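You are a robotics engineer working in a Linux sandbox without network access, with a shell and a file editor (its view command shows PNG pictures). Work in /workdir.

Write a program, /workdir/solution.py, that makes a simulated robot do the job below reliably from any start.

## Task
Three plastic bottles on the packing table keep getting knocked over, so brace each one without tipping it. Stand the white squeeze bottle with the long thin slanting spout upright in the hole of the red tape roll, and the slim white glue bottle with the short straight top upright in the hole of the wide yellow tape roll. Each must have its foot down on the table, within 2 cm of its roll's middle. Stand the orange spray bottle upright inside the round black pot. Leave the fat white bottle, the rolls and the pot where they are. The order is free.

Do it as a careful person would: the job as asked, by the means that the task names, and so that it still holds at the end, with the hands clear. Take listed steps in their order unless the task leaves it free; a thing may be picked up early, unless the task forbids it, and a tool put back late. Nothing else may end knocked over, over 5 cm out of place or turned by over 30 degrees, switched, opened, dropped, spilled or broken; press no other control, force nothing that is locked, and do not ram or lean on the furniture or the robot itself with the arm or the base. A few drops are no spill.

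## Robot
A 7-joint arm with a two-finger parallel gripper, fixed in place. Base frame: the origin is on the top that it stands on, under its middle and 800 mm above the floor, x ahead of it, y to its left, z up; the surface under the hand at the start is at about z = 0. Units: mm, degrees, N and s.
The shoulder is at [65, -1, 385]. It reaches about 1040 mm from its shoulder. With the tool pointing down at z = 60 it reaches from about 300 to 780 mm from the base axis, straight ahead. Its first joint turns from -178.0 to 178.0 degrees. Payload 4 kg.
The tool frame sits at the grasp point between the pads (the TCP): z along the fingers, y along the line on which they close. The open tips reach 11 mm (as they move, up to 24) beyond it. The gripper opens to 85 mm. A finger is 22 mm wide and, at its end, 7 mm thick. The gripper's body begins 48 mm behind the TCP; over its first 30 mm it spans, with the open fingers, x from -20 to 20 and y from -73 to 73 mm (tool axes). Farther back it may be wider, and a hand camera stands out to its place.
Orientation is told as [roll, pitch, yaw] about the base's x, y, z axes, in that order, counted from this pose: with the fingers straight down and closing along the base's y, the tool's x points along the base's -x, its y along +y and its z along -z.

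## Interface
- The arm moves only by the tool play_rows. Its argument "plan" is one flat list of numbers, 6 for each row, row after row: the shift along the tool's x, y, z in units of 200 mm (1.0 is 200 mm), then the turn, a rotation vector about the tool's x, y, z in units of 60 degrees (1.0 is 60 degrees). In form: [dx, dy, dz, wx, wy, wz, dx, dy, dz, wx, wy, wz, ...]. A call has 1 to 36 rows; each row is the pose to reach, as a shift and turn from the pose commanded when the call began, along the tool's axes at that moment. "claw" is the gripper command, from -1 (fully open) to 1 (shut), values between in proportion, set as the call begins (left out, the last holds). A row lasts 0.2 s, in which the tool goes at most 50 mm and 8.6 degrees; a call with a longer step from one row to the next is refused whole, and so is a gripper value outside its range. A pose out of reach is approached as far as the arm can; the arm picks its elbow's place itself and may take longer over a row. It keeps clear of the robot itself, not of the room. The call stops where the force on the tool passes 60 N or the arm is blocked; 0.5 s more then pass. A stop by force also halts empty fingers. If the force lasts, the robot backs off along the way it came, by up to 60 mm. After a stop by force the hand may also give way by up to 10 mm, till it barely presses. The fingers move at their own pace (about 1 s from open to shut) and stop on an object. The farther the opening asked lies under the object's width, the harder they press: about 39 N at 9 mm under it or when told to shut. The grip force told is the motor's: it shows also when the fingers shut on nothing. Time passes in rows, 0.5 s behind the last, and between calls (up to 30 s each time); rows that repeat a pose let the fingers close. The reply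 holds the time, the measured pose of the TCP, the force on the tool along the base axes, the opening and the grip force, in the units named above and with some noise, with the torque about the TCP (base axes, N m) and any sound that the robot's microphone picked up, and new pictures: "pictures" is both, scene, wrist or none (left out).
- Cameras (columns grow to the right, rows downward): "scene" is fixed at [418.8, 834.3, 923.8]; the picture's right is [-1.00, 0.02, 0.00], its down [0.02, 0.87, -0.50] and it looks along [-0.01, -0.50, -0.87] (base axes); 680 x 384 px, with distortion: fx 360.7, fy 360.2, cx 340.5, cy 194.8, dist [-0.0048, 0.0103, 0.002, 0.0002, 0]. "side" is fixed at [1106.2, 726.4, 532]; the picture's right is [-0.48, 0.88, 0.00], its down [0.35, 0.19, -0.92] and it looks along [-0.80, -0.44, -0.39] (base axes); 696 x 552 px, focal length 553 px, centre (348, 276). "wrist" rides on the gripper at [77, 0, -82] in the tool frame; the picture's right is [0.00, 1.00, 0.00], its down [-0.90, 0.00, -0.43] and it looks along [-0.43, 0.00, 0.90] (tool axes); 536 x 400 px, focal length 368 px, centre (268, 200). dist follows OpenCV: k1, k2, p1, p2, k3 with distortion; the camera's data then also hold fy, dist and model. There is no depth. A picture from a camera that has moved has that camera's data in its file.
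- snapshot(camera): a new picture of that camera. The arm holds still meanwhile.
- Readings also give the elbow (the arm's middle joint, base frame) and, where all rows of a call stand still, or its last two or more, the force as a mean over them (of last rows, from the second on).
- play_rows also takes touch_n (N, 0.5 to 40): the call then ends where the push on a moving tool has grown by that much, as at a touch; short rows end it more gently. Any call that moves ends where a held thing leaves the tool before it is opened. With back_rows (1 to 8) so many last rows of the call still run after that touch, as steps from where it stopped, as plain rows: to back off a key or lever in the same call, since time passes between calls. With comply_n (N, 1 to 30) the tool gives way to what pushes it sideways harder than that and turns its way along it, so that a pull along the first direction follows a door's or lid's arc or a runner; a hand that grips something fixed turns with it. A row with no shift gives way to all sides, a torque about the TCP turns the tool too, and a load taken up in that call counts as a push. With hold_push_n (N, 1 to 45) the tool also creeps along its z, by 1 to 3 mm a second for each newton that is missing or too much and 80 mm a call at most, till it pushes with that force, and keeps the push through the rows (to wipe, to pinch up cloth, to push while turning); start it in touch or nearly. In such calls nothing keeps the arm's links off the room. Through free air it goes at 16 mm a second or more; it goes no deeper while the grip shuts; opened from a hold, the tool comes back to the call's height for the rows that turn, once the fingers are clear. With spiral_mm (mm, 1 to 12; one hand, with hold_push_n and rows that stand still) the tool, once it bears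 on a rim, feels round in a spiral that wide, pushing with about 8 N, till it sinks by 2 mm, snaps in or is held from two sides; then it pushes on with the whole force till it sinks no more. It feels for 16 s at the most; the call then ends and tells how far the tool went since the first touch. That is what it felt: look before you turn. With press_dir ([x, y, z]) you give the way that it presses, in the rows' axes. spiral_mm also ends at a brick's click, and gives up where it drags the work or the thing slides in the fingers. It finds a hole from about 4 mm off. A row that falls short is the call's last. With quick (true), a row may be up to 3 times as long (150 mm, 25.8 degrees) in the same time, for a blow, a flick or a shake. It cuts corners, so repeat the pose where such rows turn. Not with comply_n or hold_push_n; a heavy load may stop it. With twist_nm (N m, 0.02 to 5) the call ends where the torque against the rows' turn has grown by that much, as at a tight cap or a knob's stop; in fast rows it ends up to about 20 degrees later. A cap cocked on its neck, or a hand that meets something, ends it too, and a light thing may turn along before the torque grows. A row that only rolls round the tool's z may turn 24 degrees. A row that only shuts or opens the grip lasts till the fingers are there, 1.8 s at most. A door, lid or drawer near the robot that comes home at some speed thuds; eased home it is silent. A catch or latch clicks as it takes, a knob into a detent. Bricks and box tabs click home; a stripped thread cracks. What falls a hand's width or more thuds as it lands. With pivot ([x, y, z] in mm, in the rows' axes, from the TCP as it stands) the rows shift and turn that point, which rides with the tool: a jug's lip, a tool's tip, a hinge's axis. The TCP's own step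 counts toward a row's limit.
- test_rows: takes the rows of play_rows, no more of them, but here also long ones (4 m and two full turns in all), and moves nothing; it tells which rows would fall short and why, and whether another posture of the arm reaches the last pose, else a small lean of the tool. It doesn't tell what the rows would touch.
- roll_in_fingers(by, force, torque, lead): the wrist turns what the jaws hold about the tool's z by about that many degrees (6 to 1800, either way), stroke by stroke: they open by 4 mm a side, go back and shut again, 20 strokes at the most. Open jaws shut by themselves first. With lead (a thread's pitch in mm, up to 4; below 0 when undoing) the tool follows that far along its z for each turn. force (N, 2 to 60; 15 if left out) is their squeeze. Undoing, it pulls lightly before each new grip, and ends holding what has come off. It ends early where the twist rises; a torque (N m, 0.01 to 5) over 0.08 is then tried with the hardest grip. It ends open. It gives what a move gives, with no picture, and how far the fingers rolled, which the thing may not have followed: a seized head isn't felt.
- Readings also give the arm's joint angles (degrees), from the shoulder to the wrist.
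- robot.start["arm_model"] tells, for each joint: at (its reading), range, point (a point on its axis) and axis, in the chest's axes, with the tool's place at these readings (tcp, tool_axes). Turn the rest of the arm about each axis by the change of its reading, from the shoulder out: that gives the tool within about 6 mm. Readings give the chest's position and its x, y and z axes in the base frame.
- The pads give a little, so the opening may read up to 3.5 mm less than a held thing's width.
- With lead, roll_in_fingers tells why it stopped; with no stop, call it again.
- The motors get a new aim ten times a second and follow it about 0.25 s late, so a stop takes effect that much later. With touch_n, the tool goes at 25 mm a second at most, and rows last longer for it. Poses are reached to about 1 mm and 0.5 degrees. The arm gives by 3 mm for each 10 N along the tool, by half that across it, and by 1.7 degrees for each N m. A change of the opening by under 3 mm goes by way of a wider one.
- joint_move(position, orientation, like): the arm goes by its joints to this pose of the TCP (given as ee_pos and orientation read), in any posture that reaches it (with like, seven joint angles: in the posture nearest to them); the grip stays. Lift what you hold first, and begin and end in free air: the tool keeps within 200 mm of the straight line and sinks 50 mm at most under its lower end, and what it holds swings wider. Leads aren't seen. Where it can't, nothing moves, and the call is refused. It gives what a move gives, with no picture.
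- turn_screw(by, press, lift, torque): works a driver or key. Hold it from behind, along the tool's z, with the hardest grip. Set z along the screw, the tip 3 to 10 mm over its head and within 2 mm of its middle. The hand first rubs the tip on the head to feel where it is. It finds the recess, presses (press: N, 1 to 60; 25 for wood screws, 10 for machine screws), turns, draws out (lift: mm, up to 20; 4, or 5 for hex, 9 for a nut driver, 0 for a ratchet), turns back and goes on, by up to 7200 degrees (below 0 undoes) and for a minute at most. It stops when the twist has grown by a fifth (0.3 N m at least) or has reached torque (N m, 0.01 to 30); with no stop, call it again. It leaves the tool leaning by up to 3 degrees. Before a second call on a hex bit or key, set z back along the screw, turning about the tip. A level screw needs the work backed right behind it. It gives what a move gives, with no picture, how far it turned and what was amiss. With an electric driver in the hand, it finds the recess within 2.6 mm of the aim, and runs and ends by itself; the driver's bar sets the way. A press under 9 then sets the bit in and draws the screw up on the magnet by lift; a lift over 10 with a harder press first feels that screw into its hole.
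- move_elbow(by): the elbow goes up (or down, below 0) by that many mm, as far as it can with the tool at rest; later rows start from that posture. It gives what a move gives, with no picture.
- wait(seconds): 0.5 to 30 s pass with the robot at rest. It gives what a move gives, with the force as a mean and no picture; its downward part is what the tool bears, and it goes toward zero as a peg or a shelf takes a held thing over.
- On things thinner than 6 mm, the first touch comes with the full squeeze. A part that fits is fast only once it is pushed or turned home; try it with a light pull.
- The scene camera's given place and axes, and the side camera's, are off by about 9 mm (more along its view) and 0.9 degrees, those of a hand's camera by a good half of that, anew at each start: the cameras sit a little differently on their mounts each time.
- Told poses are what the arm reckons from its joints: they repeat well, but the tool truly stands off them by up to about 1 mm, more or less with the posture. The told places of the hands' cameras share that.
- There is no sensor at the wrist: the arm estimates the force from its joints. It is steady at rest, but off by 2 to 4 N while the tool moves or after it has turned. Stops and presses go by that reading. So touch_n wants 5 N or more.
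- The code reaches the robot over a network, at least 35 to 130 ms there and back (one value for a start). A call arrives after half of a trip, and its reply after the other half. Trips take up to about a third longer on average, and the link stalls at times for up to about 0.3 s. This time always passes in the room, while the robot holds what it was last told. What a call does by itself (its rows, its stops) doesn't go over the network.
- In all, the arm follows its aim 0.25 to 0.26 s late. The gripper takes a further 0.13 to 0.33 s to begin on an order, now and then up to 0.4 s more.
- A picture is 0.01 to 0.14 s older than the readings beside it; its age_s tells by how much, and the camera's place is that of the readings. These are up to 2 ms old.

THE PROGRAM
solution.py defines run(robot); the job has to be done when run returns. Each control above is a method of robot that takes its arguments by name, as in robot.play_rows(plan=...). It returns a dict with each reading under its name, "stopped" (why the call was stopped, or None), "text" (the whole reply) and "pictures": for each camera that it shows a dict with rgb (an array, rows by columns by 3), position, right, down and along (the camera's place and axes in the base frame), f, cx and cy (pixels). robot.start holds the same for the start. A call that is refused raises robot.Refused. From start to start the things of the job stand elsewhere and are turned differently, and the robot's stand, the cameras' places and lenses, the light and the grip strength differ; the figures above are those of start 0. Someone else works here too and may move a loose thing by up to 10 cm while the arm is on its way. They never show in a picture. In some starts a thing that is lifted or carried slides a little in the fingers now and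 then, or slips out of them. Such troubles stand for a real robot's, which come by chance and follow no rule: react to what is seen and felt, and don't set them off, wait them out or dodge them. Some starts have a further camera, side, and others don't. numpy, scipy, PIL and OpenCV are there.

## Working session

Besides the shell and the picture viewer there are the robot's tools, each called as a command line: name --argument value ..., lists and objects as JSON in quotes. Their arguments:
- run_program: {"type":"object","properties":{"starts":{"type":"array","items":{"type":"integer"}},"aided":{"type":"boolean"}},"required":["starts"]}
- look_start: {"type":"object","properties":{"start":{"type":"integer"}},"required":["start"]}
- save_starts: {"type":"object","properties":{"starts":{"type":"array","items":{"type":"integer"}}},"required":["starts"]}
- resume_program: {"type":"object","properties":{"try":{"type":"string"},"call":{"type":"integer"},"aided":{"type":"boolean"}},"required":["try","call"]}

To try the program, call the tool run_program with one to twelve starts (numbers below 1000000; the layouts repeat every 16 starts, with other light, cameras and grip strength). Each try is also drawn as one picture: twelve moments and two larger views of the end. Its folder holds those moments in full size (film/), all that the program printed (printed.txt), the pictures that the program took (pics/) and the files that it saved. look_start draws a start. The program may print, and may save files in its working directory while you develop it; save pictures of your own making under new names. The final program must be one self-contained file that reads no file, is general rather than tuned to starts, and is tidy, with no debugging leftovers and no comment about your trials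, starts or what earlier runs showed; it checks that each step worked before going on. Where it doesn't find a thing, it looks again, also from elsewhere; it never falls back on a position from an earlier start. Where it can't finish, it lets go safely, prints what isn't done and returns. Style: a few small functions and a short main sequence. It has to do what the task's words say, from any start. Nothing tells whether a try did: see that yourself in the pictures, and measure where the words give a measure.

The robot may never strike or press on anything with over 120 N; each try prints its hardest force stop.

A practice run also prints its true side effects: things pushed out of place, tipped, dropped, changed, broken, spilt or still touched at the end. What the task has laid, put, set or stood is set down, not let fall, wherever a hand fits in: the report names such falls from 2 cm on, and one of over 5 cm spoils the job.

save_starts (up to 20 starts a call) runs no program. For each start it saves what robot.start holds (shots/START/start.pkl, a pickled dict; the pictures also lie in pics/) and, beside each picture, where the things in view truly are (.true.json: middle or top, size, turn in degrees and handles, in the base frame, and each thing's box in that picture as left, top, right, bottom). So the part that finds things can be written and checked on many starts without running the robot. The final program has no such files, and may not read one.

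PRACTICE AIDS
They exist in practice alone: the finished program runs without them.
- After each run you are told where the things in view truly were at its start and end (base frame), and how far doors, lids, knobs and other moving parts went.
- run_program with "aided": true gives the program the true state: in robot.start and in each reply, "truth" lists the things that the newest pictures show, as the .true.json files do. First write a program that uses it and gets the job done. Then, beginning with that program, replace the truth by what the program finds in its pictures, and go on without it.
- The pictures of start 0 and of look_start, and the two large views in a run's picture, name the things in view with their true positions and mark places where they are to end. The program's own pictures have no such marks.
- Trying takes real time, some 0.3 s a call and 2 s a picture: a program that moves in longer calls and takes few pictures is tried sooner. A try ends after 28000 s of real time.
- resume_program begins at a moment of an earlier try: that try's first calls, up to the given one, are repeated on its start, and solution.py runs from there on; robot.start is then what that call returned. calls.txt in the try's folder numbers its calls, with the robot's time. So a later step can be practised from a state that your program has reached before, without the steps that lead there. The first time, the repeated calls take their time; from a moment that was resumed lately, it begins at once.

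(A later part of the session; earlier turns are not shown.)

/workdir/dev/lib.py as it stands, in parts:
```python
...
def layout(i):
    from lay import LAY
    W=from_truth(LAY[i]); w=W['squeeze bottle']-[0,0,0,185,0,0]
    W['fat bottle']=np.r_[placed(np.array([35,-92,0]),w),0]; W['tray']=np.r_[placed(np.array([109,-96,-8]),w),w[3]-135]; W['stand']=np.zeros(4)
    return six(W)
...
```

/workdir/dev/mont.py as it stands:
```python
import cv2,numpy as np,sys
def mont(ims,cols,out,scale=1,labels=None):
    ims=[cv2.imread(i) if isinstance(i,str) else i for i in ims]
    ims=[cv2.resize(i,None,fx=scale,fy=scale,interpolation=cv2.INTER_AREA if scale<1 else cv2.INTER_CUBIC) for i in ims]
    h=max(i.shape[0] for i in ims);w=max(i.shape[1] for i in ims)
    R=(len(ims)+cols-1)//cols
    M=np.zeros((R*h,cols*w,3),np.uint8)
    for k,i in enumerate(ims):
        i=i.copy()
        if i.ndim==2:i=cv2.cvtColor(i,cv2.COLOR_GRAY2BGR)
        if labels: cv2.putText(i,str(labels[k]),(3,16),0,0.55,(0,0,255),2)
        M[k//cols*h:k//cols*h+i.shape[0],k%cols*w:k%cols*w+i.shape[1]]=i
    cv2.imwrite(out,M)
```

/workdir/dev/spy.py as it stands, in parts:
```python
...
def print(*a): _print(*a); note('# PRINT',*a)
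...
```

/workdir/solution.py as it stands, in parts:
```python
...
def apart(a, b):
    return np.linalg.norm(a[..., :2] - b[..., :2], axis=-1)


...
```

run_program --starts '[212,213,214,215,216,217,218,219,220,221,222,223]'

```text
start 212: the program ran to its end; ended at 815 s after 204 calls; force stops 0; side effects: none; picture: runs/022_start212/film.png
truly, at the start (base frame, mm): wash bottle middle [454.0, 670.0, 102.0], turned 5.0 degrees; packing table middle [1053.0, 545.0, -400.0], turned -135.0 degrees; glue bottle middle [692.0, 316.0, 68.0], turned -173.0 degrees; small spray bottle middle [651.0, 156.0, 112.0], turned -131.0 degrees; slop pot top [5.0, 297.0, 4.0], turned -143.0 degrees; small spray bottle trigger middle [671.0, 179.0, 180.0], turned to -0.0 degrees (shut 0.0, open 20.0); hand coder middle [404.0, 148.0, 103.0], turned -135.0 degrees; roll of packing tape middle [553.0, 290.0, 25.0], turned -135.0 degrees; tape roll middle [399.0, 393.0, 24.0], turned -135.0 degrees; alcohol bottle middle [509.0, 580.0, 103.0], turned -135.0 degrees
truly, at the end (base frame, mm): wash bottle middle [378.0, 390.0, 94.0], turned 4.0 degrees; packing table middle [1053.0, 545.0, -400.0], turned -135.0 degrees; glue bottle middle [552.0, 289.0, 68.0], turned 151.0 degrees; small spray bottle middle [-4.0, 296.0, 116.0], turned -7.0 degrees; hand coder middle [404.0, 148.0, 103.0], turned -135.0 degrees; tape roll middle [399.0, 393.0, 24.0], turned -135.0 degrees; alcohol bottle middle [509.0, 580.0, 103.0], turned -135.0 degrees; roll of packing tape middle [553.0, 290.0, 25.0], turned -135.0 degrees; sorting tray middle [583.0, 576.0, 58.0], turned -135.0 degrees
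truly, parts that move: small spray bottle trigger turns from 0 (shut) to 20 (open) degrees: -0 at the start, -0 to -0 on the way, -0 at the end

start 213: the program ran to its end; ended at 860 s after 212 calls; force stops 0; side effects: none; picture: runs/022_start213/film.png
truly, at the start (base frame, mm): wash bottle middle [418.0, 705.0, 102.0], turned 5.0 degrees; packing table middle [1018.0, 580.0, -400.0], turned -135.0 degrees; glue bottle middle [793.0, 81.0, 68.0], turned -171.0 degrees; small spray bottle middle [654.0, 294.0, 112.0], turned 28.0 degrees; small spray bottle trigger middle [627.0, 280.0, 180.0], turned to -0.0 degrees (shut 0.0, open 20.0); hand coder middle [368.0, 183.0, 103.0], turned -135.0 degrees; roll of packing tape middle [532.0, 228.0, 25.0], turned -135.0 degrees; tape roll middle [366.0, 477.0, 24.0], turned -135.0 degrees; slop pot middle [149.0, 312.0, 50.0], turned -67.0 degrees; alcohol bottle middle [474.0, 615.0, 103.0], turned -135.0 degrees
truly, at the end (base frame, mm): wash bottle middle [348.0, 468.0, 94.0], turned 24.0 degrees; packing table middle [1018.0, 580.0, -400.0], turned -135.0 degrees; glue bottle middle [533.0, 227.0, 68.0], turned 146.0 degrees; small spray bottle middle [156.0, 306.0, 116.0], turned 137.0 degrees; small spray bottle trigger middle [178.0, 286.0, 184.0], turned to -0.0 degrees (shut 0.0, open 20.0); hand coder middle [368.0, 183.0, 103.0], turned -135.0 degrees; roll of packing tape middle [532.0, 228.0, 25.0], turned -135.0 degrees; slop pot middle [149.0, 312.0, 50.0], turned -67.0 degrees; tape roll middle [366.0, 477.0, 24.0], turned -135.0 degrees
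truly, parts that move: small spray bottle trigger turns from 0 (shut) to 20 (open) degrees: -0 at the start, -0 to -0 on the way, -0 at the end

start 214: the program ran to its end; ended at 873 s after 213 calls; force stops 0; side effects: none; picture: runs/022_start214/film.png
truly, at the start (base frame, mm): wash bottle middle [418.0, 705.0, 102.0], turned 5.0 degrees; packing table middle [1018.0, 580.0, -400.0], turned -135.0 degrees; glue bottle middle [725.0, 173.0, 68.0], turned -70.0 degrees; small spray bottle middle [778.0, 436.0, 112.0], turned 52.0 degrees; slop pot top [133.0, 368.0, 4.0], turned 8.0 degrees; slop pot middle [133.0, 368.0, 50.0], turned 8.0 degrees; hand coder middle [368.0, 183.0, 103.0], turned -135.0 degrees; tape roll middle [307.0, 542.0, 24.0], turned -135.0 degrees; roll of packing tape middle [401.0, 446.0, 25.0], turned -135.0 degrees; alcohol bottle middle [474.0, 615.0, 103.0], turned -135.0 degrees
truly, at the end (base frame, mm): wash bottle middle [286.0, 544.0, 94.0], turned -3.0 degrees; packing table middle [1018.0, 580.0, -400.0], turned -135.0 degrees; glue bottle middle [401.0, 448.0, 68.0], turned -50.0 degrees; small spray bottle middle [141.0, 362.0, 116.0], turned 133.0 degrees; small spray bottle trigger middle [162.0, 340.0, 184.0], turned to -0.0 degrees (shut 0.0, open 20.0); slop pot middle [133.0, 368.0, 50.0], turned 8.0 degrees; hand coder middle [368.0, 183.0, 103.0], turned -135.0 degrees; tape roll middle [307.0, 542.0, 24.0], turned -135.0 degrees; roll of packing tape middle [401.0, 446.0, 25.0], turned -135.0 degrees; alcohol bottle middle [474.0, 615.0, 103.0], turned -135.0 degrees
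truly, parts that move: small spray bottle trigger turns from 0 (shut) to 20 (open) degrees: -0 at the start, -0 to -0 on the way, -0 at the end

start 215: the program ran to its end; ended at 875 s after 210 calls; force stops 0; side effects: none; picture: runs/022_start215/film.png
truly, at the start (base frame, mm): wash bottle middle [418.0, 705.0, 102.0], turned 5.0 degrees; packing table middle [1018.0, 580.0, -400.0], turned -135.0 degrees; glue bottle middle [613.0, 95.0, 68.0], turned -67.0 degrees; small spray bottle middle [743.0, 121.0, 112.0], turned 51.0 degrees; slop pot top [20.0, 320.0, 4.0], turned 15.0 degrees; small spray bottle trigger middle [724.0, 98.0, 180.0], turned to -0.0 degrees (shut 0.0, open 20.0); coiled green belt middle [559.0, -233.0, 10.0], turned -135.0 degrees; hand coder middle [368.0, 183.0, 103.0], turned -135.0 degrees
truly, at the end (base frame, mm): wash bottle middle [285.0, 501.0, 94.0], turned 134.0 degrees; packing table middle [1018.0, 580.0, -400.0], turned -135.0 degrees; glue bottle middle [551.0, 237.0, 68.0], turned -18.0 degrees; small spray bottle middle [25.0, 316.0, 116.0], turned 161.0 degrees; hand coder middle [368.0, 183.0, 103.0], turned -135.0 degrees; small spray bottle trigger middle [54.0, 306.0, 184.0], turned to -0.0 degrees (shut 0.0, open 20.0); roll of packing tape middle [552.0, 237.0, 25.0], turned -135.0 degrees; tape roll middle [274.0, 515.0, 24.0], turned -135.0 degrees; alcohol bottle middle [474.0, 615.0, 103.0], turned -135.0 degrees
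truly, parts that move: small spray bottle trigger turns from 0 (shut) to 20 (open) degrees: -0 at the start, -0 to -0 on the way, -0 at the end

start 216: the program ran to its end; ended at 835 s after 207 calls; force stops 0; side effects: none; picture: runs/022_start216/film.png
truly, at the start (base frame, mm): wash bottle middle [489.0, 635.0, 102.0], turned 5.0 degrees; packing table middle [1089.0, 509.0, -400.0], turned -135.0 degrees; glue bottle middle [754.0, 65.0, 68.0], turned -63.0 degrees; small spray bottle middle [854.0, 157.0, 112.0], turned 150.0 degrees; hand coder middle [439.0, 113.0, 103.0], turned -135.0 degrees; roll of packing tape middle [540.0, 310.0, 25.0], turned -135.0 degrees; small spray bottle trigger middle [881.0, 142.0, 180.0], turned to -0.0 degrees (shut 0.0, open 20.0); slop pot middle [252.0, 223.0, 50.0], turned 76.0 degrees; alcohol bottle middle [544.0, 544.0, 103.0], turned -135.0 degrees; tape roll middle [307.0, 436.0, 24.0], turned -135.0 degrees; sorting tray middle [619.0, 541.0, 58.0], turned -135.0 degrees
truly, at the end (base frame, mm): wash bottle middle [287.0, 443.0, 94.0], turned -20.0 degrees; packing table middle [1089.0, 509.0, -400.0], turned -135.0 degrees; glue bottle middle [541.0, 309.0, 68.0], turned -54.0 degrees; small spray bottle middle [260.0, 219.0, 116.0], turned 157.0 degrees; small spray bottle trigger middle [289.0, 207.0, 184.0], turned to -0.0 degrees (shut 0.0, open 20.0); hand coder middle [439.0, 113.0, 103.0], turned -135.0 degrees; tape roll middle [307.0, 436.0, 24.0], turned -135.0 degrees; slop pot middle [252.0, 223.0, 50.0], turned 75.0 degrees; alcohol bottle middle [544.0, 544.0, 103.0], turned -135.0 degrees; roll of packing tape middle [540.0, 310.0, 25.0], turned -135.0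 degrees; sorting tray middle [619.0, 541.0, 58.0], turned -135.0 degrees
truly, parts that move: small spray bottle trigger turns from 0 (shut) to 20 (open) degrees: -0 at the start, -0 to -0 on the way, -0 at the end

start 217: the program ran to its end; ended at 868 s after 208 calls; force stops 0; side effects: none; picture: runs/022_start217/film.png
truly, at the start (base frame, mm): wash bottle middle [489.0, 635.0, 102.0], turned 5.0 degrees; packing table middle [1089.0, 509.0, -400.0], turned -135.0 degrees; glue bottle middle [653.0, 40.0, 68.0], turned 41.0 degrees; small spray bottle middle [849.0, 46.0, 112.0], turned 126.0 degrees; slop pot top [300.0, 488.0, 4.0], turned 83.0 degrees; hand coder middle [439.0, 113.0, 103.0], turned -135.0 degrees; roll of packing tape middle [478.0, 216.0, 25.0], turned -135.0 degrees; small spray bottle trigger middle [867.0, 22.0, 180.0], turned to -0.0 degrees (shut 0.0, open 20.0)
truly, at the end (base frame, mm): wash bottle middle [241.0, 320.0, 94.0], turned 143.0 degrees; packing table middle [1089.0, 509.0, -400.0], turned -135.0 degrees; glue bottle middle [479.0, 216.0, 68.0], turned -91.0 degrees; small spray bottle middle [307.0, 492.0, 116.0], turned -144.0 degrees; hand coder middle [439.0, 113.0, 103.0], turned -135.0 degrees; small spray bottle trigger middle [331.0, 510.0, 184.0], turned to -0.0 degrees (shut 0.0, open 20.0); tape roll middle [223.0, 332.0, 24.0], turned -135.0 degrees; roll of packing tape middle [478.0, 216.0, 25.0], turned -135.0 degrees; slop pot middle [300.0, 488.0, 50.0], turned 83.0 degrees
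truly, parts that move: small spray bottle trigger turns from 0 (shut) to 20 (open) degrees: -0 at the start, -0 to -0 on the way, -0 at the end

start 218: the program ran to its end; ended at 975 s after 240 calls; force stops 0; side effects: none; picture: runs/022_start218/film.png
truly, at the start (base frame, mm): wash bottle middle [454.0, 670.0, 102.0], turned 5.0 degrees; packing table middle [1053.0, 545.0, -400.0], turned -135.0 degrees; glue bottle middle [945.0, 17.0, 68.0], turned -57.0 degrees; small spray bottle middle [743.0, 350.0, 112.0], turned -67.0 degrees; hand coder middle [404.0, 148.0, 103.0], turned -135.0 degrees; tape roll middle [313.0, 503.0, 24.0], turned -135.0 degrees; alcohol bottle middle [509.0, 580.0, 103.0], turned -135.0 degrees; roll of packing tape middle [538.0, 210.0, 25.0], turned -135.0 degrees; slop pot middle [184.0, 410.0, 50.0], turned -140.0 degrees; small spray bottle trigger middle [731.0, 378.0, 180.0], turned to -0.0 degrees (shut 0.0, open 20.0); sorting tray middle [583.0, 576.0, 58.0], turned -135.0 degrees
truly, at the end (base frame, mm): wash bottle middle [294.0, 505.0, 94.0], turned -7.0 degrees; packing table middle [1053.0, 545.0, -400.0], turned -135.0 degrees; glue bottle middle [539.0, 210.0, 68.0], turned -89.0 degrees; small spray bottle middle [179.0, 422.0, 116.0], turned -71.0 degrees; hand coder middle [404.0, 148.0, 103.0], turned -135.0 degrees; small spray bottle trigger middle [169.0, 451.0, 184.0], turned to -0.0 degrees (shut 0.0, open 20.0); roll of packing tape middle [538.0, 210.0, 25.0], turned -135.0 degrees; slop pot middle [184.0, 410.0, 50.0], turned -140.0 degrees; tape roll middle [313.0, 503.0, 24.0], turned -135.0 degrees; alcohol bottle middle [509.0, 580.0, 103.0], turned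 -135.0 degrees
truly, parts that move: small spray bottle trigger turns from 0 (shut) to 20 (open) degrees: -0 at the start, -0 to -0 on the way, -0 at the end
spray bottle: stopped in row 9: the held thing left the tool

start 219: the program ran to its end; ended at 870 s after 201 calls; force stops 0; side effects: none; picture: runs/022_start219/film.png
truly, at the start (base frame, mm): wash bottle middle [489.0, 705.0, 102.0], turned 5.0 degrees; packing table middle [1089.0, 580.0, -400.0], turned -135.0 degrees; glue bottle middle [600.0, 48.0, 68.0], turned 24.0 degrees; small spray bottle middle [668.0, 205.0, 112.0], turned -106.0 degrees; slop pot top [152.0, 392.0, 4.0], turned -52.0 degrees; slop pot middle [152.0, 392.0, 50.0], turned -52.0 degrees; tape roll middle [360.0, 450.0, 24.0], turned -135.0 degrees; hand coder middle [439.0, 183.0, 103.0], turned -135.0 degrees
truly, at the end (base frame, mm): wash bottle middle [340.0, 441.0, 94.0], turned 22.0 degrees; packing table middle [1089.0, 580.0, -400.0], turned -135.0 degrees; glue bottle middle [783.0, 267.0, 68.0], turned 12.0 degrees; small spray bottle middle [149.0, 398.0, 116.0], turned -59.0 degrees; alcohol bottle middle [544.0, 615.0, 103.0], turned -135.0 degrees; hand coder middle [439.0, 183.0, 103.0], turned -135.0 degrees; roll of packing tape middle [783.0, 267.0, 25.0], turned -135.0 degrees; sorting tray middle [619.0, 612.0, 58.0], turned -135.0 degrees
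truly, parts that move: small spray bottle trigger turns from 0 (shut) to 20 (open) degrees: -0 at the start, -0 to -0 on the way, -0 at the end

start 220: the program ran to its end; ended at 842 s after 205 calls; force stops 0; side effects: none; picture: runs/022_start220/film.png
truly, at the start (base frame, mm): wash bottle middle [489.0, 635.0, 102.0], turned 5.0 degrees; packing table middle [1089.0, 509.0, -400.0], turned -135.0 degrees; glue bottle middle [752.0, 157.0, 68.0], turned 166.0 degrees; small spray bottle middle [857.0, 348.0, 112.0], turned 62.0 degrees; hand coder middle [439.0, 113.0, 103.0], turned -135.0 degrees; roll of packing tape middle [545.0, 199.0, 25.0], turned -135.0 degrees; tape roll middle [267.0, 200.0, 24.0], turned -135.0 degrees; coiled green belt middle [629.0, -304.0, 10.0], turned -135.0 degrees
truly, at the end (base frame, mm): wash bottle middle [249.0, 210.0, 94.0], turned -33.0 degrees; packing table middle [1089.0, 509.0, -400.0], turned -135.0 degrees; glue bottle middle [548.0, 198.0, 68.0], turned -85.0 degrees; small spray bottle middle [385.0, 397.0, 116.0], turned 78.0 degrees; small spray bottle trigger middle [378.0, 367.0, 184.0], turned to -0.0 degrees (shut 0.0, open 20.0); hand coder middle [439.0, 113.0, 103.0], turned -135.0 degrees; slop pot middle [385.0, 405.0, 50.0], turned -113.0 degrees; tape roll middle [267.0, 200.0, 24.0], turned -135.0 degrees; roll of packing tape middle [545.0, 199.0, 25.0], turned -135.0 degrees; alcohol bottle middle [544.0, 545.0, 103.0], turned -135.0 degrees
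truly, parts that move: small spray bottle trigger turns from 0 (shut) to 20 (open) degrees: -0 at the start, -0 to -0 on the way, -0 at the end

start 221: the program ran to its end; ended at 820 s after 214 calls; force stops 0; side effects: none; picture: runs/022_start221/film.png
truly, at the start (base frame, mm): wash bottle middle [454.0, 741.0, 102.0], turned 5.0 degrees; packing table middle [1053.0, 615.0, -400.0], turned -135.0 degrees; glue bottle middle [798.0, 155.0, 68.0], turned 111.0 degrees; small spray bottle middle [780.0, 298.0, 112.0], turned -19.0 degrees; hand coder middle [404.0, 219.0, 103.0], turned -135.0 degrees; roll of packing tape middle [502.0, 362.0, 25.0], turned -135.0 degrees; small spray bottle trigger middle [751.0, 308.0, 180.0], turned to -0.0 degrees (shut 0.0, open 20.0); tape roll middle [390.0, 552.0, 24.0], turned -135.0 degrees; alcohol bottle middle [509.0, 651.0, 103.0], turned -135.0 degrees
truly, at the end (base frame, mm): wash bottle middle [371.0, 545.0, 94.0], turned 21.0 degrees; packing table middle [1053.0, 615.0, -400.0], turned -135.0 degrees; glue bottle middle [500.0, 364.0, 68.0], turned -167.0 degrees; small spray bottle middle [28.0, 373.0, 116.0], turned 149.0 degrees; hand coder middle [404.0, 219.0, 103.0], turned -135.0 degrees; small spray bottle trigger middle [55.0, 358.0, 184.0], turned to -0.0 degrees (shut 0.0, open 20.0); tape roll middle [390.0, 552.0, 24.0], turned -135.0 degrees; roll of packing tape middle [502.0, 362.0, 25.0], turned -135.0 degrees; alcohol bottle middle [509.0, 651.0, 103.0], turned -135.0 degrees; slop pot middle [24.0, 376.0, 50.0], turned -140.0 degrees
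truly, parts that move: small spray bottle trigger turns from 0 (shut) to 20 (open) degrees: -0 at the start, -0 to -0 on the way, -0 at the end

start 222: the program ran to its end; ended at 896 s after 180 calls; force stops 0; side effects: none; picture: runs/022_start222/film.png
truly, at the start (base frame, mm): wash bottle middle [795.0, 153.0, 102.0], turned -40.0 degrees; packing table middle [1130.0, -360.0, -400.0], turned 180.0 degrees; glue bottle middle [572.0, -536.0, 68.0], turned 31.0 degrees; small spray bottle middle [873.0, -286.0, 112.0], turned 111.0 degrees; slop pot top [411.0, 57.0, 4.0], turned -45.0 degrees; hand coder middle [390.0, -181.0, 103.0], turned 180.0 degrees; tape roll middle [619.0, -37.0, 24.0], turned 180.0 degrees; slop pot middle [411.0, 57.0, 50.0], turned -45.0 degrees; roll of packing tape middle [542.0, -367.0, 25.0], turned 180.0 degrees; alcohol bottle middle [770.0, 50.0, 103.0], turned 180.0 degrees
truly, at the end (base frame, mm): wash bottle middle [601.0, -27.0, 94.0], turned -28.0 degrees; packing table middle [1130.0, -360.0, -400.0], turned 180.0 degrees; glue bottle middle [542.0, -368.0, 68.0], turned 22.0 degrees; small spray bottle middle [418.0, 52.0, 116.0], turned 135.0 degrees; hand coder middle [390.0, -181.0, 103.0], turned 180.0 degrees; small spray bottle trigger middle [440.0, 31.0, 184.0], turned to -0.0 degrees (shut 0.0, open 20.0); tape roll middle [619.0, -37.0, 24.0], turned 180.0 degrees; roll of packing tape middle [542.0, -367.0, 25.0], turned 180.0 degrees; slop pot middle [411.0, 57.0, 50.0], turned -45.0 degrees; alcohol bottle middle [770.0, 50.0, 103.0], turned 180.0 degrees
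truly, parts that move: small spray bottle trigger turns from 0 (shut) to 20 (open) degrees: -0 at the start, -0 to -0 on the way, -0 at the end

start 223: the program ran to its end; ended at 780 s after 192 calls; force stops 0; side effects: none; picture: runs/022_start223/film.png
truly, at the start (base frame, mm): wash bottle middle [454.0, 670.0, 102.0], turned 5.0 degrees; packing table middle [1053.0, 545.0, -400.0], turned -135.0 degrees; glue bottle middle [561.0, 48.0, 68.0], turned 163.0 degrees; small spray bottle middle [771.0, 229.0, 112.0], turned -138.0 degrees; tape roll middle [347.0, 411.0, 24.0], turned -135.0 degrees; alcohol bottle middle [509.0, 580.0, 103.0], turned -135.0 degrees; slop pot middle [182.0, 265.0, 50.0], turned -61.0 degrees; hand coder middle [404.0, 148.0, 103.0], turned -135.0 degrees; sorting tray middle [583.0, 576.0, 58.0], turned -135.0 degrees
truly, at the end (base frame, mm): wash bottle middle [324.0, 411.0, 94.0], turned 2.0 degrees; packing table middle [1053.0, 545.0, -400.0], turned -135.0 degrees; glue bottle middle [618.0, 227.0, 68.0], turned 131.0 degrees; small spray bottle middle [177.0, 271.0, 116.0], turned -43.0 degrees; hand coder middle [404.0, 148.0, 103.0], turned -135.0 degrees; small spray bottle trigger middle [155.0, 292.0, 184.0], turned to -0.0 degrees (shut 0.0, open 20.0); tape roll middle [347.0, 411.0, 24.0], turned -135.0 degrees; roll of packing tape middle [619.0, 227.0, 25.0], turned -135.0 degrees; alcohol bottle middle [509.0, 580.0, 103.0], turned -135.0 degrees; slop pot middle [182.0, 265.0, 50.0], turned -61.0 degrees; sorting tray middle [583.0, 576.0, 58.0], turned -135.0 degrees
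truly, parts that move: small spray bottle trigger turns from 0 (shut) to 20 (open) degrees: -0 at the start, -0 to -0 on the way, -0 at the end
```

```bash
cd /workdir/dev; mkdir -p old/r022; cp p[1-9]_*.py ../solution.py old/r022/; export OMP_NUM_THREADS=1 OPENBLAS_NUM_THREADS=1; cat > t41.py <<'E'
from lib import *
R={212:((378,390,4),(552,289),(-4,296,-7)),213:((348,468,24),(533,227),(156,306,137)),214:((286,544,-3),(401,448),(141,362,133)),
215:((285,501,134),(551,237),(25,316,161)),216:((287,443,-20),(541,309),(260,219,157)),217:((241,320,143),(479,216),(307,492,-144)),
218:((294,505,-7),(539,210),(179,422,-71)),219:((340,441,22),(783,267),(149,398,-59)),220:((249,210,-33),(548,198),(385,397,78)),
221:((371,545,21),(500,364),(28,373,149)),222:((601,-27,-28),(542,-368),(418,52,135)),223:((324,411,2),(618,227),(177,271,-43))}
f=lambda p,o: np.array(p[:2])+o*np.array([np.cos(np.radians(p[2])),np.sin(np.radians(p[2]))])
for k,(w,g,s) in R.items():
    L=layout(k%16); print(k,*['%.1f'%apart(p,L[h]) for p,h in((f(w,20),'red roll'),(np.array(g),'yellow roll'),(f(s,8.5),'pot'))])
ims=[cv2.resize(cv2.imread(sorted(glob.glob('../runs/022_start%d/film/*'%k))[-1]),(453,256)) for k in R]
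cv2.imwrite('/tmp/ends.png',np.vstack([np.hstack(ims[i:i+3]) for i in range(0,12,3)]))
print(sorted(glob.glob('../runs/022_start212/film/*'))[-3:])
E
python t41.py
```

```text
212 1.9 1.4 2.1
213 0.9 1.4 0.8
214 1.4 2.0 2.2Traceback (most recent call last):
  File "/workdir/dev/t41.py", line 8, in <module>
    L=layout(k%16); print(k,*['%.1f'%apart(p,L[h]) for p,h in((f(w,20),'red roll'),(np.array(g),'yellow roll'),(f(s,8.5),'pot'))])
                                             ~^^^
KeyError: 'pot'
```

View /tmp/ends.png

```text
The path /tmp/ends.png does not exist. Please provide a valid path.
```

```bash
cd /workdir/dev; export OMP_NUM_THREADS=1 OPENBLAS_NUM_THREADS=1; sed -i "s/L=layout(k%16);/L=layout(k%16); L.update({215:{'pot':np.array([20,320])},221:{'pot':np.array([24,376])}}.get(k,{}));/" t41.py; python t41.py
```

```text
212 1.9 1.4 2.1
213 0.9 1.4 0.8
214 1.4 2.0 2.2
215 2.9 1.0 3.3
216 1.2 1.4 0.7
217 2.0 1.0 1.0
218 1.0 1.0 4.5Traceback (most recent call last):
  File "/workdir/dev/t41.py", line 8, in <module>
    L=layout(k%16); L.update({215:{'pot':np.array([20,320])},221:{'pot':np.array([24,376])}}.get(k,{})); print(k,*['%.1f'%apart(p,L[h]) for p,h in((f(w,20),'red roll'),(np.array(g),'yellow roll'),(f(s,8.5),'pot'))])
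                                                                                                                                  ~^^^
KeyError: 'red roll'
```

```bash
cd /workdir/dev; export OMP_NUM_THREADS=1 OPENBLAS_NUM_THREADS=1; cat > t41.py <<'E'
from lib import *
R={212:((378,390,4),(552,289),(-4,296,-7)),213:((348,468,24),(533,227),(156,306,137)),214:((286,544,-3),(401,448),(141,362,133)),
215:((285,501,134),(551,237),(25,316,161)),216:((287,443,-20),(541,309),(260,219,157)),217:((241,320,143),(479,216),(307,492,-144)),
218:((294,505,-7),(539,210),(179,422,-71)),219:((340,441,22),(783,267),(149,398,-59)),220:((249,210,-33),(548,198),(385,397,78)),
221:((371,545,21),(500,364),(28,373,149)),222:((601,-27,-28),(542,-368),(418,52,135)),223:((324,411,2),(618,227),(177,271,-43))}
H={212:((399,393),(553,290),(5,297)),213:((366,477),(532,228),(149,312)),214:((307,542),(401,446),(133,368)),215:((274,515),(552,237),(20,320)),
216:((307,436),(540,310),(252,223)),217:((223,332),(478,216),(300,488)),218:((313,503),(538,210),(184,410)),219:((360,450),(783,267),(152,392)),
220:((267,200),(545,199),(385,405)),221:((390,552),(502,362),(24,376)),222:((619,-37),(542,-367),(411,57)),223:((347,411),(619,227),(182,265))}
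f=lambda p,o: np.array(p[:2])+o*np.array([np.cos(np.radians(p[2])),np.sin(np.radians(p[2]))])
for k,(w,g,s) in R.items(): print(k,*['%.1f'%apart(p,np.array(h)) for p,h in zip((f(w,20),np.array(g),f(s,8.5)),H[k])])
fs={k:sorted(glob.glob('../runs/022_start%d/film/*.png'%k)) for k in R}; print(fs[212][-3:])
ims=[cv2.resize(cv2.imread(fs[k][-1]),(453,256)) for k in R]
cv2.imwrite('/tmp/ends.png',np.vstack([np.hstack(ims[i:i+3]) for i in range(0,12,3)]))
E
python t41.py
```

```text
212 1.9 1.4 2.1
213 0.9 1.4 0.8
214 1.4 2.0 2.2
215 2.9 1.0 3.3
216 1.2 1.4 0.7
217 2.0 1.0 1.0
218 1.0 1.0 4.5
219 2.1 0.0 1.9
220 1.5 3.2 1.8
221 0.4 2.8 3.6
222 0.7 1.0 1.4
223 3.1 1.0 1.2
['../runs/022_start212/film/09_571s.png', '../runs/022_start212/film/10_681s.png', '../runs/022_start212/film/11_815s.png']
```

View /tmp/ends.png

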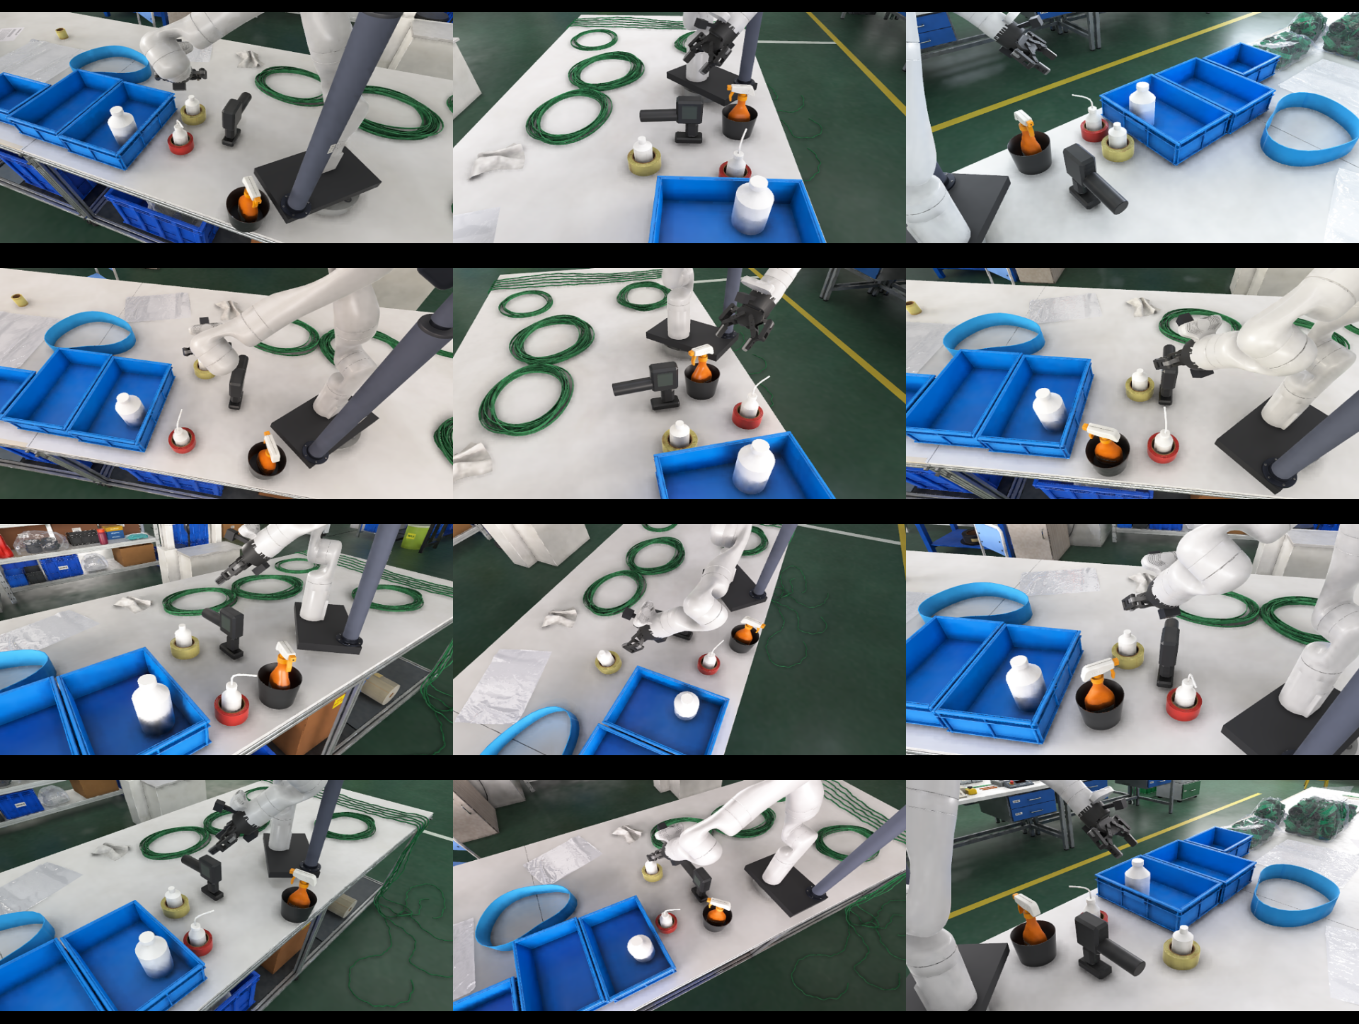

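run_program --starts '[224,225,226,227,1000,2001,3010,4003,5008,6014,7007,8012]'

```text
start 224: the program ran to its end; ended at 771 s after 205 calls; force stops 0; side effects: none; picture: runs/023_start224/film.png
truly, at the start (base frame, mm): wash bottle middle [454.0, 670.0, 102.0], turned 5.0 degrees; packing table middle [1054.0, 544.0, -400.0], turned -135.0 degrees; glue bottle middle [767.0, 197.0, 68.0], turned 61.0 degrees; small spray bottle middle [612.0, 169.0, 112.0], turned 132.0 degrees; hand coder middle [404.0, 148.0, 103.0], turned -135.0 degrees; slop pot middle [198.0, 247.0, 50.0], turned -120.0 degrees; tape roll middle [231.0, 405.0, 24.0], turned -135.0 degrees; roll of packing tape middle [441.0, 407.0, 25.0], turned -135.0 degrees; alcohol bottle middle [509.0, 580.0, 103.0], turned -135.0 degrees; small spray bottle trigger middle [633.0, 146.0, 180.0], turned to -0.0 degrees (shut 0.0, open 20.0)
truly, at the end (base frame, mm): wash bottle middle [248.0, 397.0, 94.0], turned 160.0 degrees; packing table middle [1054.0, 544.0, -400.0], turned -135.0 degrees; glue bottle middle [442.0, 406.0, 68.0], turned 146.0 degrees; small spray bottle middle [204.0, 244.0, 116.0], turned 159.0 degrees; small spray bottle trigger middle [233.0, 233.0, 184.0], turned to -0.0 degrees (shut 0.0, open 20.0); tape roll middle [231.0, 405.0, 24.0], turned -135.0 degrees; hand coder middle [404.0, 148.0, 103.0], turned -135.0 degrees; slop pot middle [198.0, 247.0, 50.0], turned -120.0 degrees; roll of packing tape middle [441.0, 407.0, 25.0], turned -135.0 degrees; alcohol bottle middle [509.0, 580.0, 103.0], turned -135.0 degrees
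truly, parts that move: small spray bottle trigger turns from 0 (shut) to 20 (open) degrees: -0 at the start, -0 to -0 on the way, -0 at the end

start 225: the program ran to its end; ended at 953 s after 245 calls; force stops 0; side effects: none; picture: runs/023_start225/film.png
truly, at the start (base frame, mm): wash bottle middle [454.0, 811.0, 102.0], turned 5.0 degrees; packing table middle [1054.0, 686.0, -400.0], turned -135.0 degrees; glue bottle middle [774.0, 78.0, 68.0], turned 125.0 degrees; small spray bottle middle [748.0, 372.0, 112.0], turned 159.0 degrees; slop pot top [199.0, 286.0, 4.0], turned -98.0 degrees; hand coder middle [404.0, 289.0, 103.0], turned -135.0 degrees; roll of packing tape middle [462.0, 384.0, 25.0], turned -135.0 degrees; slop pot middle [199.0, 286.0, 50.0], turned -98.0 degrees; tape roll middle [279.0, 646.0, 24.0], turned -135.0 degrees
truly, at the end (base frame, mm): wash bottle middle [265.0, 634.0, 94.0], turned 33.0 degrees; packing table middle [1054.0, 686.0, -400.0], turned -135.0 degrees; glue bottle middle [461.0, 383.0, 68.0], turned -98.0 degrees; small spray bottle middle [207.0, 283.0, 116.0], turned 172.0 degrees; slop pot top [199.0, 286.0, 4.0], turned -98.0 degrees; small spray bottle trigger middle [237.0, 279.0, 184.0], turned to -0.0 degrees (shut 0.0, open 20.0); hand coder middle [404.0, 289.0, 103.0], turned -135.0 degrees; slop pot middle [199.0, 286.0, 50.0], turned -98.0 degrees; roll of packing tape middle [462.0, 384.0, 25.0], turned -135.0 degrees; tape roll middle [279.0, 646.0, 24.0], turned -135.0 degrees
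truly, parts that move: small spray bottle trigger turns from 0 (shut) to 20 (open) degrees: -0 at the start, -0 to -0 on the way, -0 at the end
spray bottle: stopped in row 8: the held thing left the tool
spray bottle: stopped in row 8: the held thing left the tool

start 226: the program ran to its end; ended at 855 s after 207 calls; force stops 0; side effects: none; picture: runs/023_start226/film.png
truly, at the start (base frame, mm): wash bottle middle [524.0, 670.0, 102.0], turned 5.0 degrees; packing table middle [1124.0, 545.0, -400.0], turned -135.0 degrees; glue bottle middle [630.0, 55.0, 68.0], turned 156.0 degrees; small spray bottle middle [920.0, 243.0, 112.0], turned 101.0 degrees; slop pot top [252.0, 444.0, 4.0], turned -79.0 degrees; slop pot middle [252.0, 444.0, 50.0], turned -79.0 degrees; alcohol bottle middle [580.0, 580.0, 103.0], turned -135.0 degrees; hand coder middle [474.0, 148.0, 103.0], turned -135.0 degrees
truly, at the end (base frame, mm): wash bottle middle [540.0, 267.0, 94.0], turned -43.0 degrees; packing table middle [1124.0, 545.0, -400.0], turned -135.0 degrees; glue bottle middle [747.0, 265.0, 68.0], turned 121.0 degrees; small spray bottle middle [245.0, 463.0, 116.0], turned -77.0 degrees; alcohol bottle middle [580.0, 580.0, 103.0], turned -135.0 degrees; hand coder middle [474.0, 148.0, 103.0], turned -135.0 degrees; tape roll middle [556.0, 254.0, 24.0], turned -135.0 degrees; sorting tray middle [654.0, 576.0, 58.0], turned -135.0 degrees; roll of packing tape middle [749.0, 265.0, 25.0], turned -135.0 degrees; small spray bottle trigger middle [238.0, 492.0, 184.0], turned to -0.0 degrees (shut 0.0, open 20.0)
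truly, parts that move: small spray bottle trigger turns from 0 (shut) to 20 (open) degrees: -0 at the start, -0 to -0 on the way, -0 at the end

start 227: the program ran to its end; ended at 841 s after 208 calls; force stops 0; side effects: none; picture: runs/023_start227/film.png
truly, at the start (base frame, mm): wash bottle middle [489.0, 705.0, 102.0], turned 5.0 degrees; packing table middle [1089.0, 580.0, -400.0], turned -135.0 degrees; glue bottle middle [958.0, 80.0, 68.0], turned -149.0 degrees; small spray bottle middle [891.0, 454.0, 112.0], turned 143.0 degrees; slop pot top [243.0, 211.0, 4.0], turned -116.0 degrees; hand coder middle [439.0, 183.0, 103.0], turned -135.0 degrees; tape roll middle [285.0, 540.0, 24.0], turned -135.0 degrees; roll of packing tape middle [445.0, 318.0, 25.0], turned -135.0 degrees; slop pot middle [243.0, 211.0, 50.0], turned -116.0 degrees; alcohol bottle middle [544.0, 615.0, 103.0], turned -135.0 degrees
truly, at the end (base frame, mm): wash bottle middle [266.0, 545.0, 94.0], turned -12.0 degrees; packing table middle [1089.0, 580.0, -400.0], turned -135.0 degrees; glue bottle middle [446.0, 320.0, 68.0], turned 148.0 degrees; small spray bottle middle [239.0, 223.0, 116.0], turned -68.0 degrees; small spray bottle trigger middle [227.0, 252.0, 184.0], turned to -0.0 degrees (shut 0.0, open 20.0); hand coder middle [439.0, 183.0, 103.0], turned -135.0 degrees; slop pot middle [243.0, 211.0, 50.0], turned -116.0 degrees; roll of packing tape middle [445.0, 318.0, 25.0], turned -135.0 degrees; tape roll middle [285.0, 540.0, 24.0], turned -135.0 degrees
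truly, parts that move: small spray bottle trigger turns from 0 (shut) to 20 (open) degrees: -0 at the start, -0 to -0 on the way, -0 at the end

start 1000: the program ran to its end; ended at 1350 s after 367 calls; force stops 0; side effects: none; picture: runs/023_start1000/film.png
truly, at the start (base frame, mm): wash bottle middle [489.0, 635.0, 102.0], turned 5.0 degrees; packing table middle [1089.0, 509.0, -400.0], turned -135.0 degrees; glue bottle middle [754.0, 65.0, 68.0], turned -63.0 degrees; small spray bottle middle [854.0, 157.0, 112.0], turned 150.0 degrees; slop pot top [252.0, 223.0, 4.0], turned 76.0 degrees; tape roll middle [307.0, 436.0, 24.0], turned -135.0 degrees; hand coder middle [439.0, 113.0, 103.0], turned -135.0 degrees; slop pot middle [252.0, 223.0, 50.0], turned 76.0 degrees; alcohol bottle middle [544.0, 544.0, 103.0], turned -135.0 degrees; roll of packing tape middle [540.0, 310.0, 25.0], turned -135.0 degrees; sorting tray middle [619.0, 541.0, 58.0], turned -135.0 degrees
truly, at the end (base frame, mm): wash bottle middle [287.0, 440.0, 94.0], turned -21.0 degrees; packing table middle [1089.0, 509.0, -400.0], turned -135.0 degrees; glue bottle middle [537.0, 303.0, 68.0], turned -120.0 degrees; small spray bottle middle [262.0, 219.0, 116.0], turned 157.0 degrees; small spray bottle trigger middle [290.0, 207.0, 184.0], turned to -0.0 degrees (shut 0.0, open 20.0); hand coder middle [439.0, 113.0, 103.0], turned -135.0 degrees; slop pot middle [252.0, 223.0, 50.0], turned 75.0 degrees; tape roll middle [307.0, 436.0, 24.0], turned -135.0 degrees; roll of packing tape middle [537.0, 304.0, 25.0], turned -134.0 degrees; alcohol bottle middle [544.0, 544.0, 103.0], turned -135.0 degrees
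truly, parts that move: small spray bottle trigger turns from 0 (shut) to 20 (open) degrees: -0 at the start, -0 to -0 on the way, -0 at the end
glue bottle: the bottle does not go down
glue bottle: the bottle does not go down
glue bottle: the bottle does not go down
glue bottle: the bottle does not go down

start 2001: the program ran to its end; ended at 830 s after 207 calls; force stops 0; side effects: none; picture: runs/023_start2001/film.png
truly, at the start (base frame, mm): wash bottle middle [454.0, 812.0, 102.0], turned 5.0 degrees; packing table middle [1053.0, 686.0, -400.0], turned -135.0 degrees; glue bottle middle [774.0, 79.0, 68.0], turned 125.0 degrees; small spray bottle middle [747.0, 372.0, 112.0], turned 159.0 degrees; slop pot top [199.0, 286.0, 4.0], turned -98.0 degrees; coiled green belt middle [594.0, -127.0, 10.0], turned -135.0 degrees; hand coder middle [404.0, 289.0, 103.0], turned -135.0 degrees
truly, at the end (base frame, mm): wash bottle middle [263.0, 634.0, 94.0], turned 34.0 degrees; packing table middle [1053.0, 686.0, -400.0], turned -135.0 degrees; glue bottle middle [459.0, 384.0, 68.0], turned -98.0 degrees; small spray bottle middle [208.0, 284.0, 116.0], turned 172.0 degrees; small spray bottle trigger middle [239.0, 280.0, 184.0], turned to -0.0 degrees (shut 0.0, open 20.0); hand coder middle [404.0, 289.0, 103.0], turned -135.0 degrees; slop pot middle [199.0, 286.0, 50.0], turned -98.0 degrees; roll of packing tape middle [462.0, 384.0, 25.0], turned -135.0 degrees; tape roll middle [279.0, 646.0, 24.0], turned -135.0 degrees
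truly, parts that move: small spray bottle trigger turns from 0 (shut) to 20 (open) degrees: -0 at the start, -0 to -0 on the way, -0 at the end

start 3010: the program ran to its end; ended at 1009 s after 235 calls; force stops 0; side effects: none; picture: runs/023_start3010/film.png
truly, at the start (base frame, mm): wash bottle middle [524.0, 670.0, 102.0], turned 5.0 degrees; packing table middle [1124.0, 545.0, -400.0], turned -135.0 degrees; glue bottle middle [630.0, 55.0, 68.0], turned 156.0 degrees; small spray bottle middle [920.0, 243.0, 112.0], turned 101.0 degrees; slop pot top [252.0, 444.0, 4.0], turned -79.0 degrees; slop pot middle [252.0, 444.0, 50.0], turned -79.0 degrees; hand coder middle [474.0, 148.0, 103.0], turned -135.0 degrees; alcohol bottle middle [580.0, 580.0, 103.0], turned -135.0 degrees; tape roll middle [556.0, 254.0, 24.0], turned -135.0 degrees
truly, at the end (base frame, mm): wash bottle middle [541.0, 265.0, 94.0], turned -42.0 degrees; packing table middle [1124.0, 545.0, -400.0], turned -135.0 degrees; glue bottle middle [751.0, 265.0, 68.0], turned 108.0 degrees; small spray bottle middle [251.0, 453.0, 116.0], turned -78.0 degrees; alcohol bottle middle [580.0, 580.0, 103.0], turned -135.0 degrees; hand coder middle [474.0, 148.0, 103.0], turned -135.0 degrees; tape roll middle [556.0, 254.0, 24.0], turned -135.0 degrees; sorting tray middle [654.0, 576.0, 58.0], turned -135.0 degrees; roll of packing tape middle [750.0, 266.0, 25.0], turned -135.0 degrees; small spray bottle trigger middle [244.0, 483.0, 184.0], turned to -0.0 degrees (shut 0.0, open 20.0)
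truly, parts that move: small spray bottle trigger turns from 0 (shut) to 20 (open) degrees: -0 at the start, -0 to -0 on the way, -0 at the end
glue bottle: the fingers do not hold the bottle as they should

start 4003: the program ran to its end; ended at 853 s after 207 calls; force stops 0; side effects: none; picture: runs/023_start4003/film.png
truly, at the start (base frame, mm): wash bottle middle [489.0, 705.0, 102.0], turned 5.0 degrees; packing table middle [1089.0, 580.0, -400.0], turned -135.0 degrees; glue bottle middle [958.0, 80.0, 68.0], turned -149.0 degrees; small spray bottle middle [891.0, 454.0, 112.0], turned 143.0 degrees; tape roll middle [285.0, 540.0, 24.0], turned -135.0 degrees; slop pot middle [243.0, 211.0, 50.0], turned -116.0 degrees
truly, at the end (base frame, mm): wash bottle middle [297.0, 527.0, 94.0], turned 141.0 degrees; packing table middle [1089.0, 580.0, -400.0], turned -135.0 degrees; glue bottle middle [444.0, 316.0, 68.0], turned 146.0 degrees; small spray bottle middle [251.0, 203.0, 116.0], turned 139.0 degrees; small spray bottle trigger middle [274.0, 183.0, 184.0], turned to -0.0 degrees (shut 0.0, open 20.0); hand coder middle [439.0, 183.0, 103.0], turned -135.0 degrees; slop pot middle [243.0, 211.0, 50.0], turned -116.0 degrees; roll of packing tape middle [445.0, 318.0, 25.0], turned -135.0 degrees; tape roll middle [285.0, 540.0, 24.0], turned -135.0 degrees
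truly, parts that move: small spray bottle trigger turns from 0 (shut) to 20 (open) degrees: -0 at the start, -0 to -0 on the way, -0 at the end

start 5008: the program ran to its end; ended at 779 s after 206 calls; force stops 0; side effects: none; picture: runs/023_start5008/film.png
truly, at the start (base frame, mm): wash bottle middle [454.0, 670.0, 102.0], turned 5.0 degrees; packing table middle [1053.0, 545.0, -400.0], turned -135.0 degrees; glue bottle middle [767.0, 197.0, 68.0], turned 61.0 degrees; small spray bottle middle [612.0, 169.0, 112.0], turned 133.0 degrees; tape roll middle [231.0, 405.0, 24.0], turned -135.0 degrees; roll of packing tape middle [441.0, 407.0, 25.0], turned -135.0 degrees; slop pot middle [198.0, 247.0, 50.0], turned -120.0 degrees; alcohol bottle middle [509.0, 580.0, 103.0], turned -135.0 degrees; hand coder middle [404.0, 148.0, 103.0], turned -135.0 degrees; sorting tray middle [583.0, 576.0, 58.0], turned -135.0 degrees
truly, at the end (base frame, mm): wash bottle middle [251.0, 400.0, 94.0], turned 160.0 degrees; packing table middle [1053.0, 545.0, -400.0], turned -135.0 degrees; glue bottle middle [442.0, 408.0, 68.0], turned 146.0 degrees; small spray bottle middle [208.0, 246.0, 116.0], turned 160.0 degrees; small spray bottle trigger middle [237.0, 235.0, 184.0], turned to -0.0 degrees (shut 0.0, open 20.0); tape roll middle [231.0, 405.0, 24.0], turned -135.0 degrees; hand coder middle [404.0, 148.0, 103.0], turned -135.0 degrees; slop pot middle [198.0, 247.0, 50.0], turned -120.0 degrees; roll of packing tape middle [441.0, 407.0, 25.0], turned -135.0 degrees; alcohol bottle middle [509.0, 580.0, 103.0], turned -135.0 degrees
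truly, parts that move: small spray bottle trigger turns from 0 (shut) to 20 (open) degrees: -0 at the start, -0 to -0 on the way, -0 at the end

start 6014: the program ran to its end; ended at 949 s after 194 calls; force stops 0; side effects: none; picture: runs/023_start6014/film.png
truly, at the start (base frame, mm): wash bottle middle [795.0, 153.0, 102.0], turned -40.0 degrees; packing table middle [1130.0, -360.0, -400.0], turned 180.0 degrees; glue bottle middle [572.0, -536.0, 68.0], turned 31.0 degrees; small spray bottle middle [873.0, -286.0, 112.0], turned 111.0 degrees; slop pot middle [411.0, 57.0, 50.0], turned -45.0 degrees; alcohol bottle middle [770.0, 50.0, 103.0], turned 180.0 degrees; tape roll middle [619.0, -37.0, 24.0], turned 180.0 degrees; hand coder middle [390.0, -181.0, 103.0], turned 180.0 degrees; sorting tray middle [820.0, -5.0, 58.0], turned 180.0 degrees
truly, at the end (base frame, mm): wash bottle middle [602.0, -27.0, 94.0], turned -29.0 degrees; packing table middle [1130.0, -360.0, -400.0], turned 180.0 degrees; glue bottle middle [542.0, -367.0, 68.0], turned 22.0 degrees; small spray bottle middle [424.0, 49.0, 116.0], turned 135.0 degrees; hand coder middle [390.0, -181.0, 103.0], turned 180.0 degrees; small spray bottle trigger middle [445.0, 28.0, 184.0], turned to -0.0 degrees (shut 0.0, open 20.0); roll of packing tape middle [542.0, -367.0, 25.0], turned 180.0 degrees; tape roll middle [619.0, -37.0, 24.0], turned 180.0 degrees; slop pot middle [411.0, 57.0, 50.0], turned -45.0 degrees
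truly, parts that move: small spray bottle trigger turns from 0 (shut) to 20 (open) degrees: -0 at the start, -0 to -0 on the way, -0 at the end

start 7007: the program ran to its end; ended at 777 s after 192 calls; force stops 0; side effects: none; picture: runs/023_start7007/film.png
truly, at the start (base frame, mm): wash bottle middle [454.0, 670.0, 102.0], turned 5.0 degrees; packing table middle [1053.0, 545.0, -400.0], turned -135.0 degrees; glue bottle middle [561.0, 48.0, 68.0], turned 163.0 degrees; small spray bottle middle [771.0, 229.0, 112.0], turned -138.0 degrees; hand coder middle [404.0, 148.0, 103.0], turned -135.0 degrees; small spray bottle trigger middle [793.0, 249.0, 180.0], turned to -0.0 degrees (shut 0.0, open 20.0); roll of packing tape middle [619.0, 227.0, 25.0], turned -135.0 degrees; coiled green belt middle [594.0, -269.0, 10.0], turned -135.0 degrees
truly, at the end (base frame, mm): wash bottle middle [327.0, 413.0, 94.0], turned -4.0 degrees; packing table middle [1053.0, 545.0, -400.0], turned -135.0 degrees; glue bottle middle [618.0, 227.0, 68.0], turned 125.0 degrees; small spray bottle middle [174.0, 270.0, 116.0], turned -43.0 degrees; hand coder middle [404.0, 148.0, 103.0], turned -135.0 degrees; small spray bottle trigger middle [152.0, 291.0, 184.0], turned to -0.0 degrees (shut 0.0, open 20.0); tape roll middle [347.0, 411.0, 24.0], turned -135.0 degrees; roll of packing tape middle [619.0, 227.0, 25.0], turned -135.0 degrees; alcohol bottle middle [509.0, 580.0, 103.0], turned -135.0 degrees; slop pot middle [182.0, 265.0, 50.0], turned -61.0 degrees; sorting tray middle [583.0, 576.0, 58.0], turned -135.0 degrees
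truly, parts that move: small spray bottle trigger turns from 0 (shut) to 20 (open) degrees: -0 at the start, -0 to -0 on the way, -0 at the end

start 8012: the program ran to its end; ended at 834 s after 206 calls; force stops 0; side effects: none; picture: runs/023_start8012/film.png
truly, at the start (base frame, mm): wash bottle middle [489.0, 635.0, 102.0], turned 5.0 degrees; packing table middle [1089.0, 509.0, -400.0], turned -135.0 degrees; glue bottle middle [752.0, 157.0, 68.0], turned 166.0 degrees; small spray bottle middle [857.0, 348.0, 112.0], turned 62.0 degrees; slop pot top [385.0, 405.0, 4.0], turned -113.0 degrees; slop pot middle [385.0, 405.0, 50.0], turned -113.0 degrees; tape roll middle [267.0, 200.0, 24.0], turned -135.0 degrees; alcohol bottle middle [544.0, 545.0, 103.0], turned -135.0 degrees; hand coder middle [439.0, 113.0, 103.0], turned -135.0 degrees
truly, at the end (base frame, mm): wash bottle middle [249.0, 211.0, 94.0], turned -34.0 degrees; packing table middle [1089.0, 509.0, -400.0], turned -135.0 degrees; glue bottle middle [548.0, 197.0, 68.0], turned -86.0 degrees; small spray bottle middle [384.0, 396.0, 116.0], turned 78.0 degrees; small spray bottle trigger middle [377.0, 366.0, 184.0], turned to -0.0 degrees (shut 0.0, open 20.0); hand coder middle [439.0, 113.0, 103.0], turned -135.0 degrees; slop pot middle [385.0, 405.0, 50.0], turned -113.0 degrees; tape roll middle [267.0, 200.0, 24.0], turned -135.0 degrees; roll of packing tape middle [545.0, 199.0, 25.0], turned -135.0 degrees; alcohol bottle middle [544.0, 545.0, 103.0], turned -135.0 degrees
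truly, parts that move: small spray bottle trigger turns from 0 (shut) to 20 (open) degrees: -0 at the start, -0 to -0 on the way, -0 at the end
```

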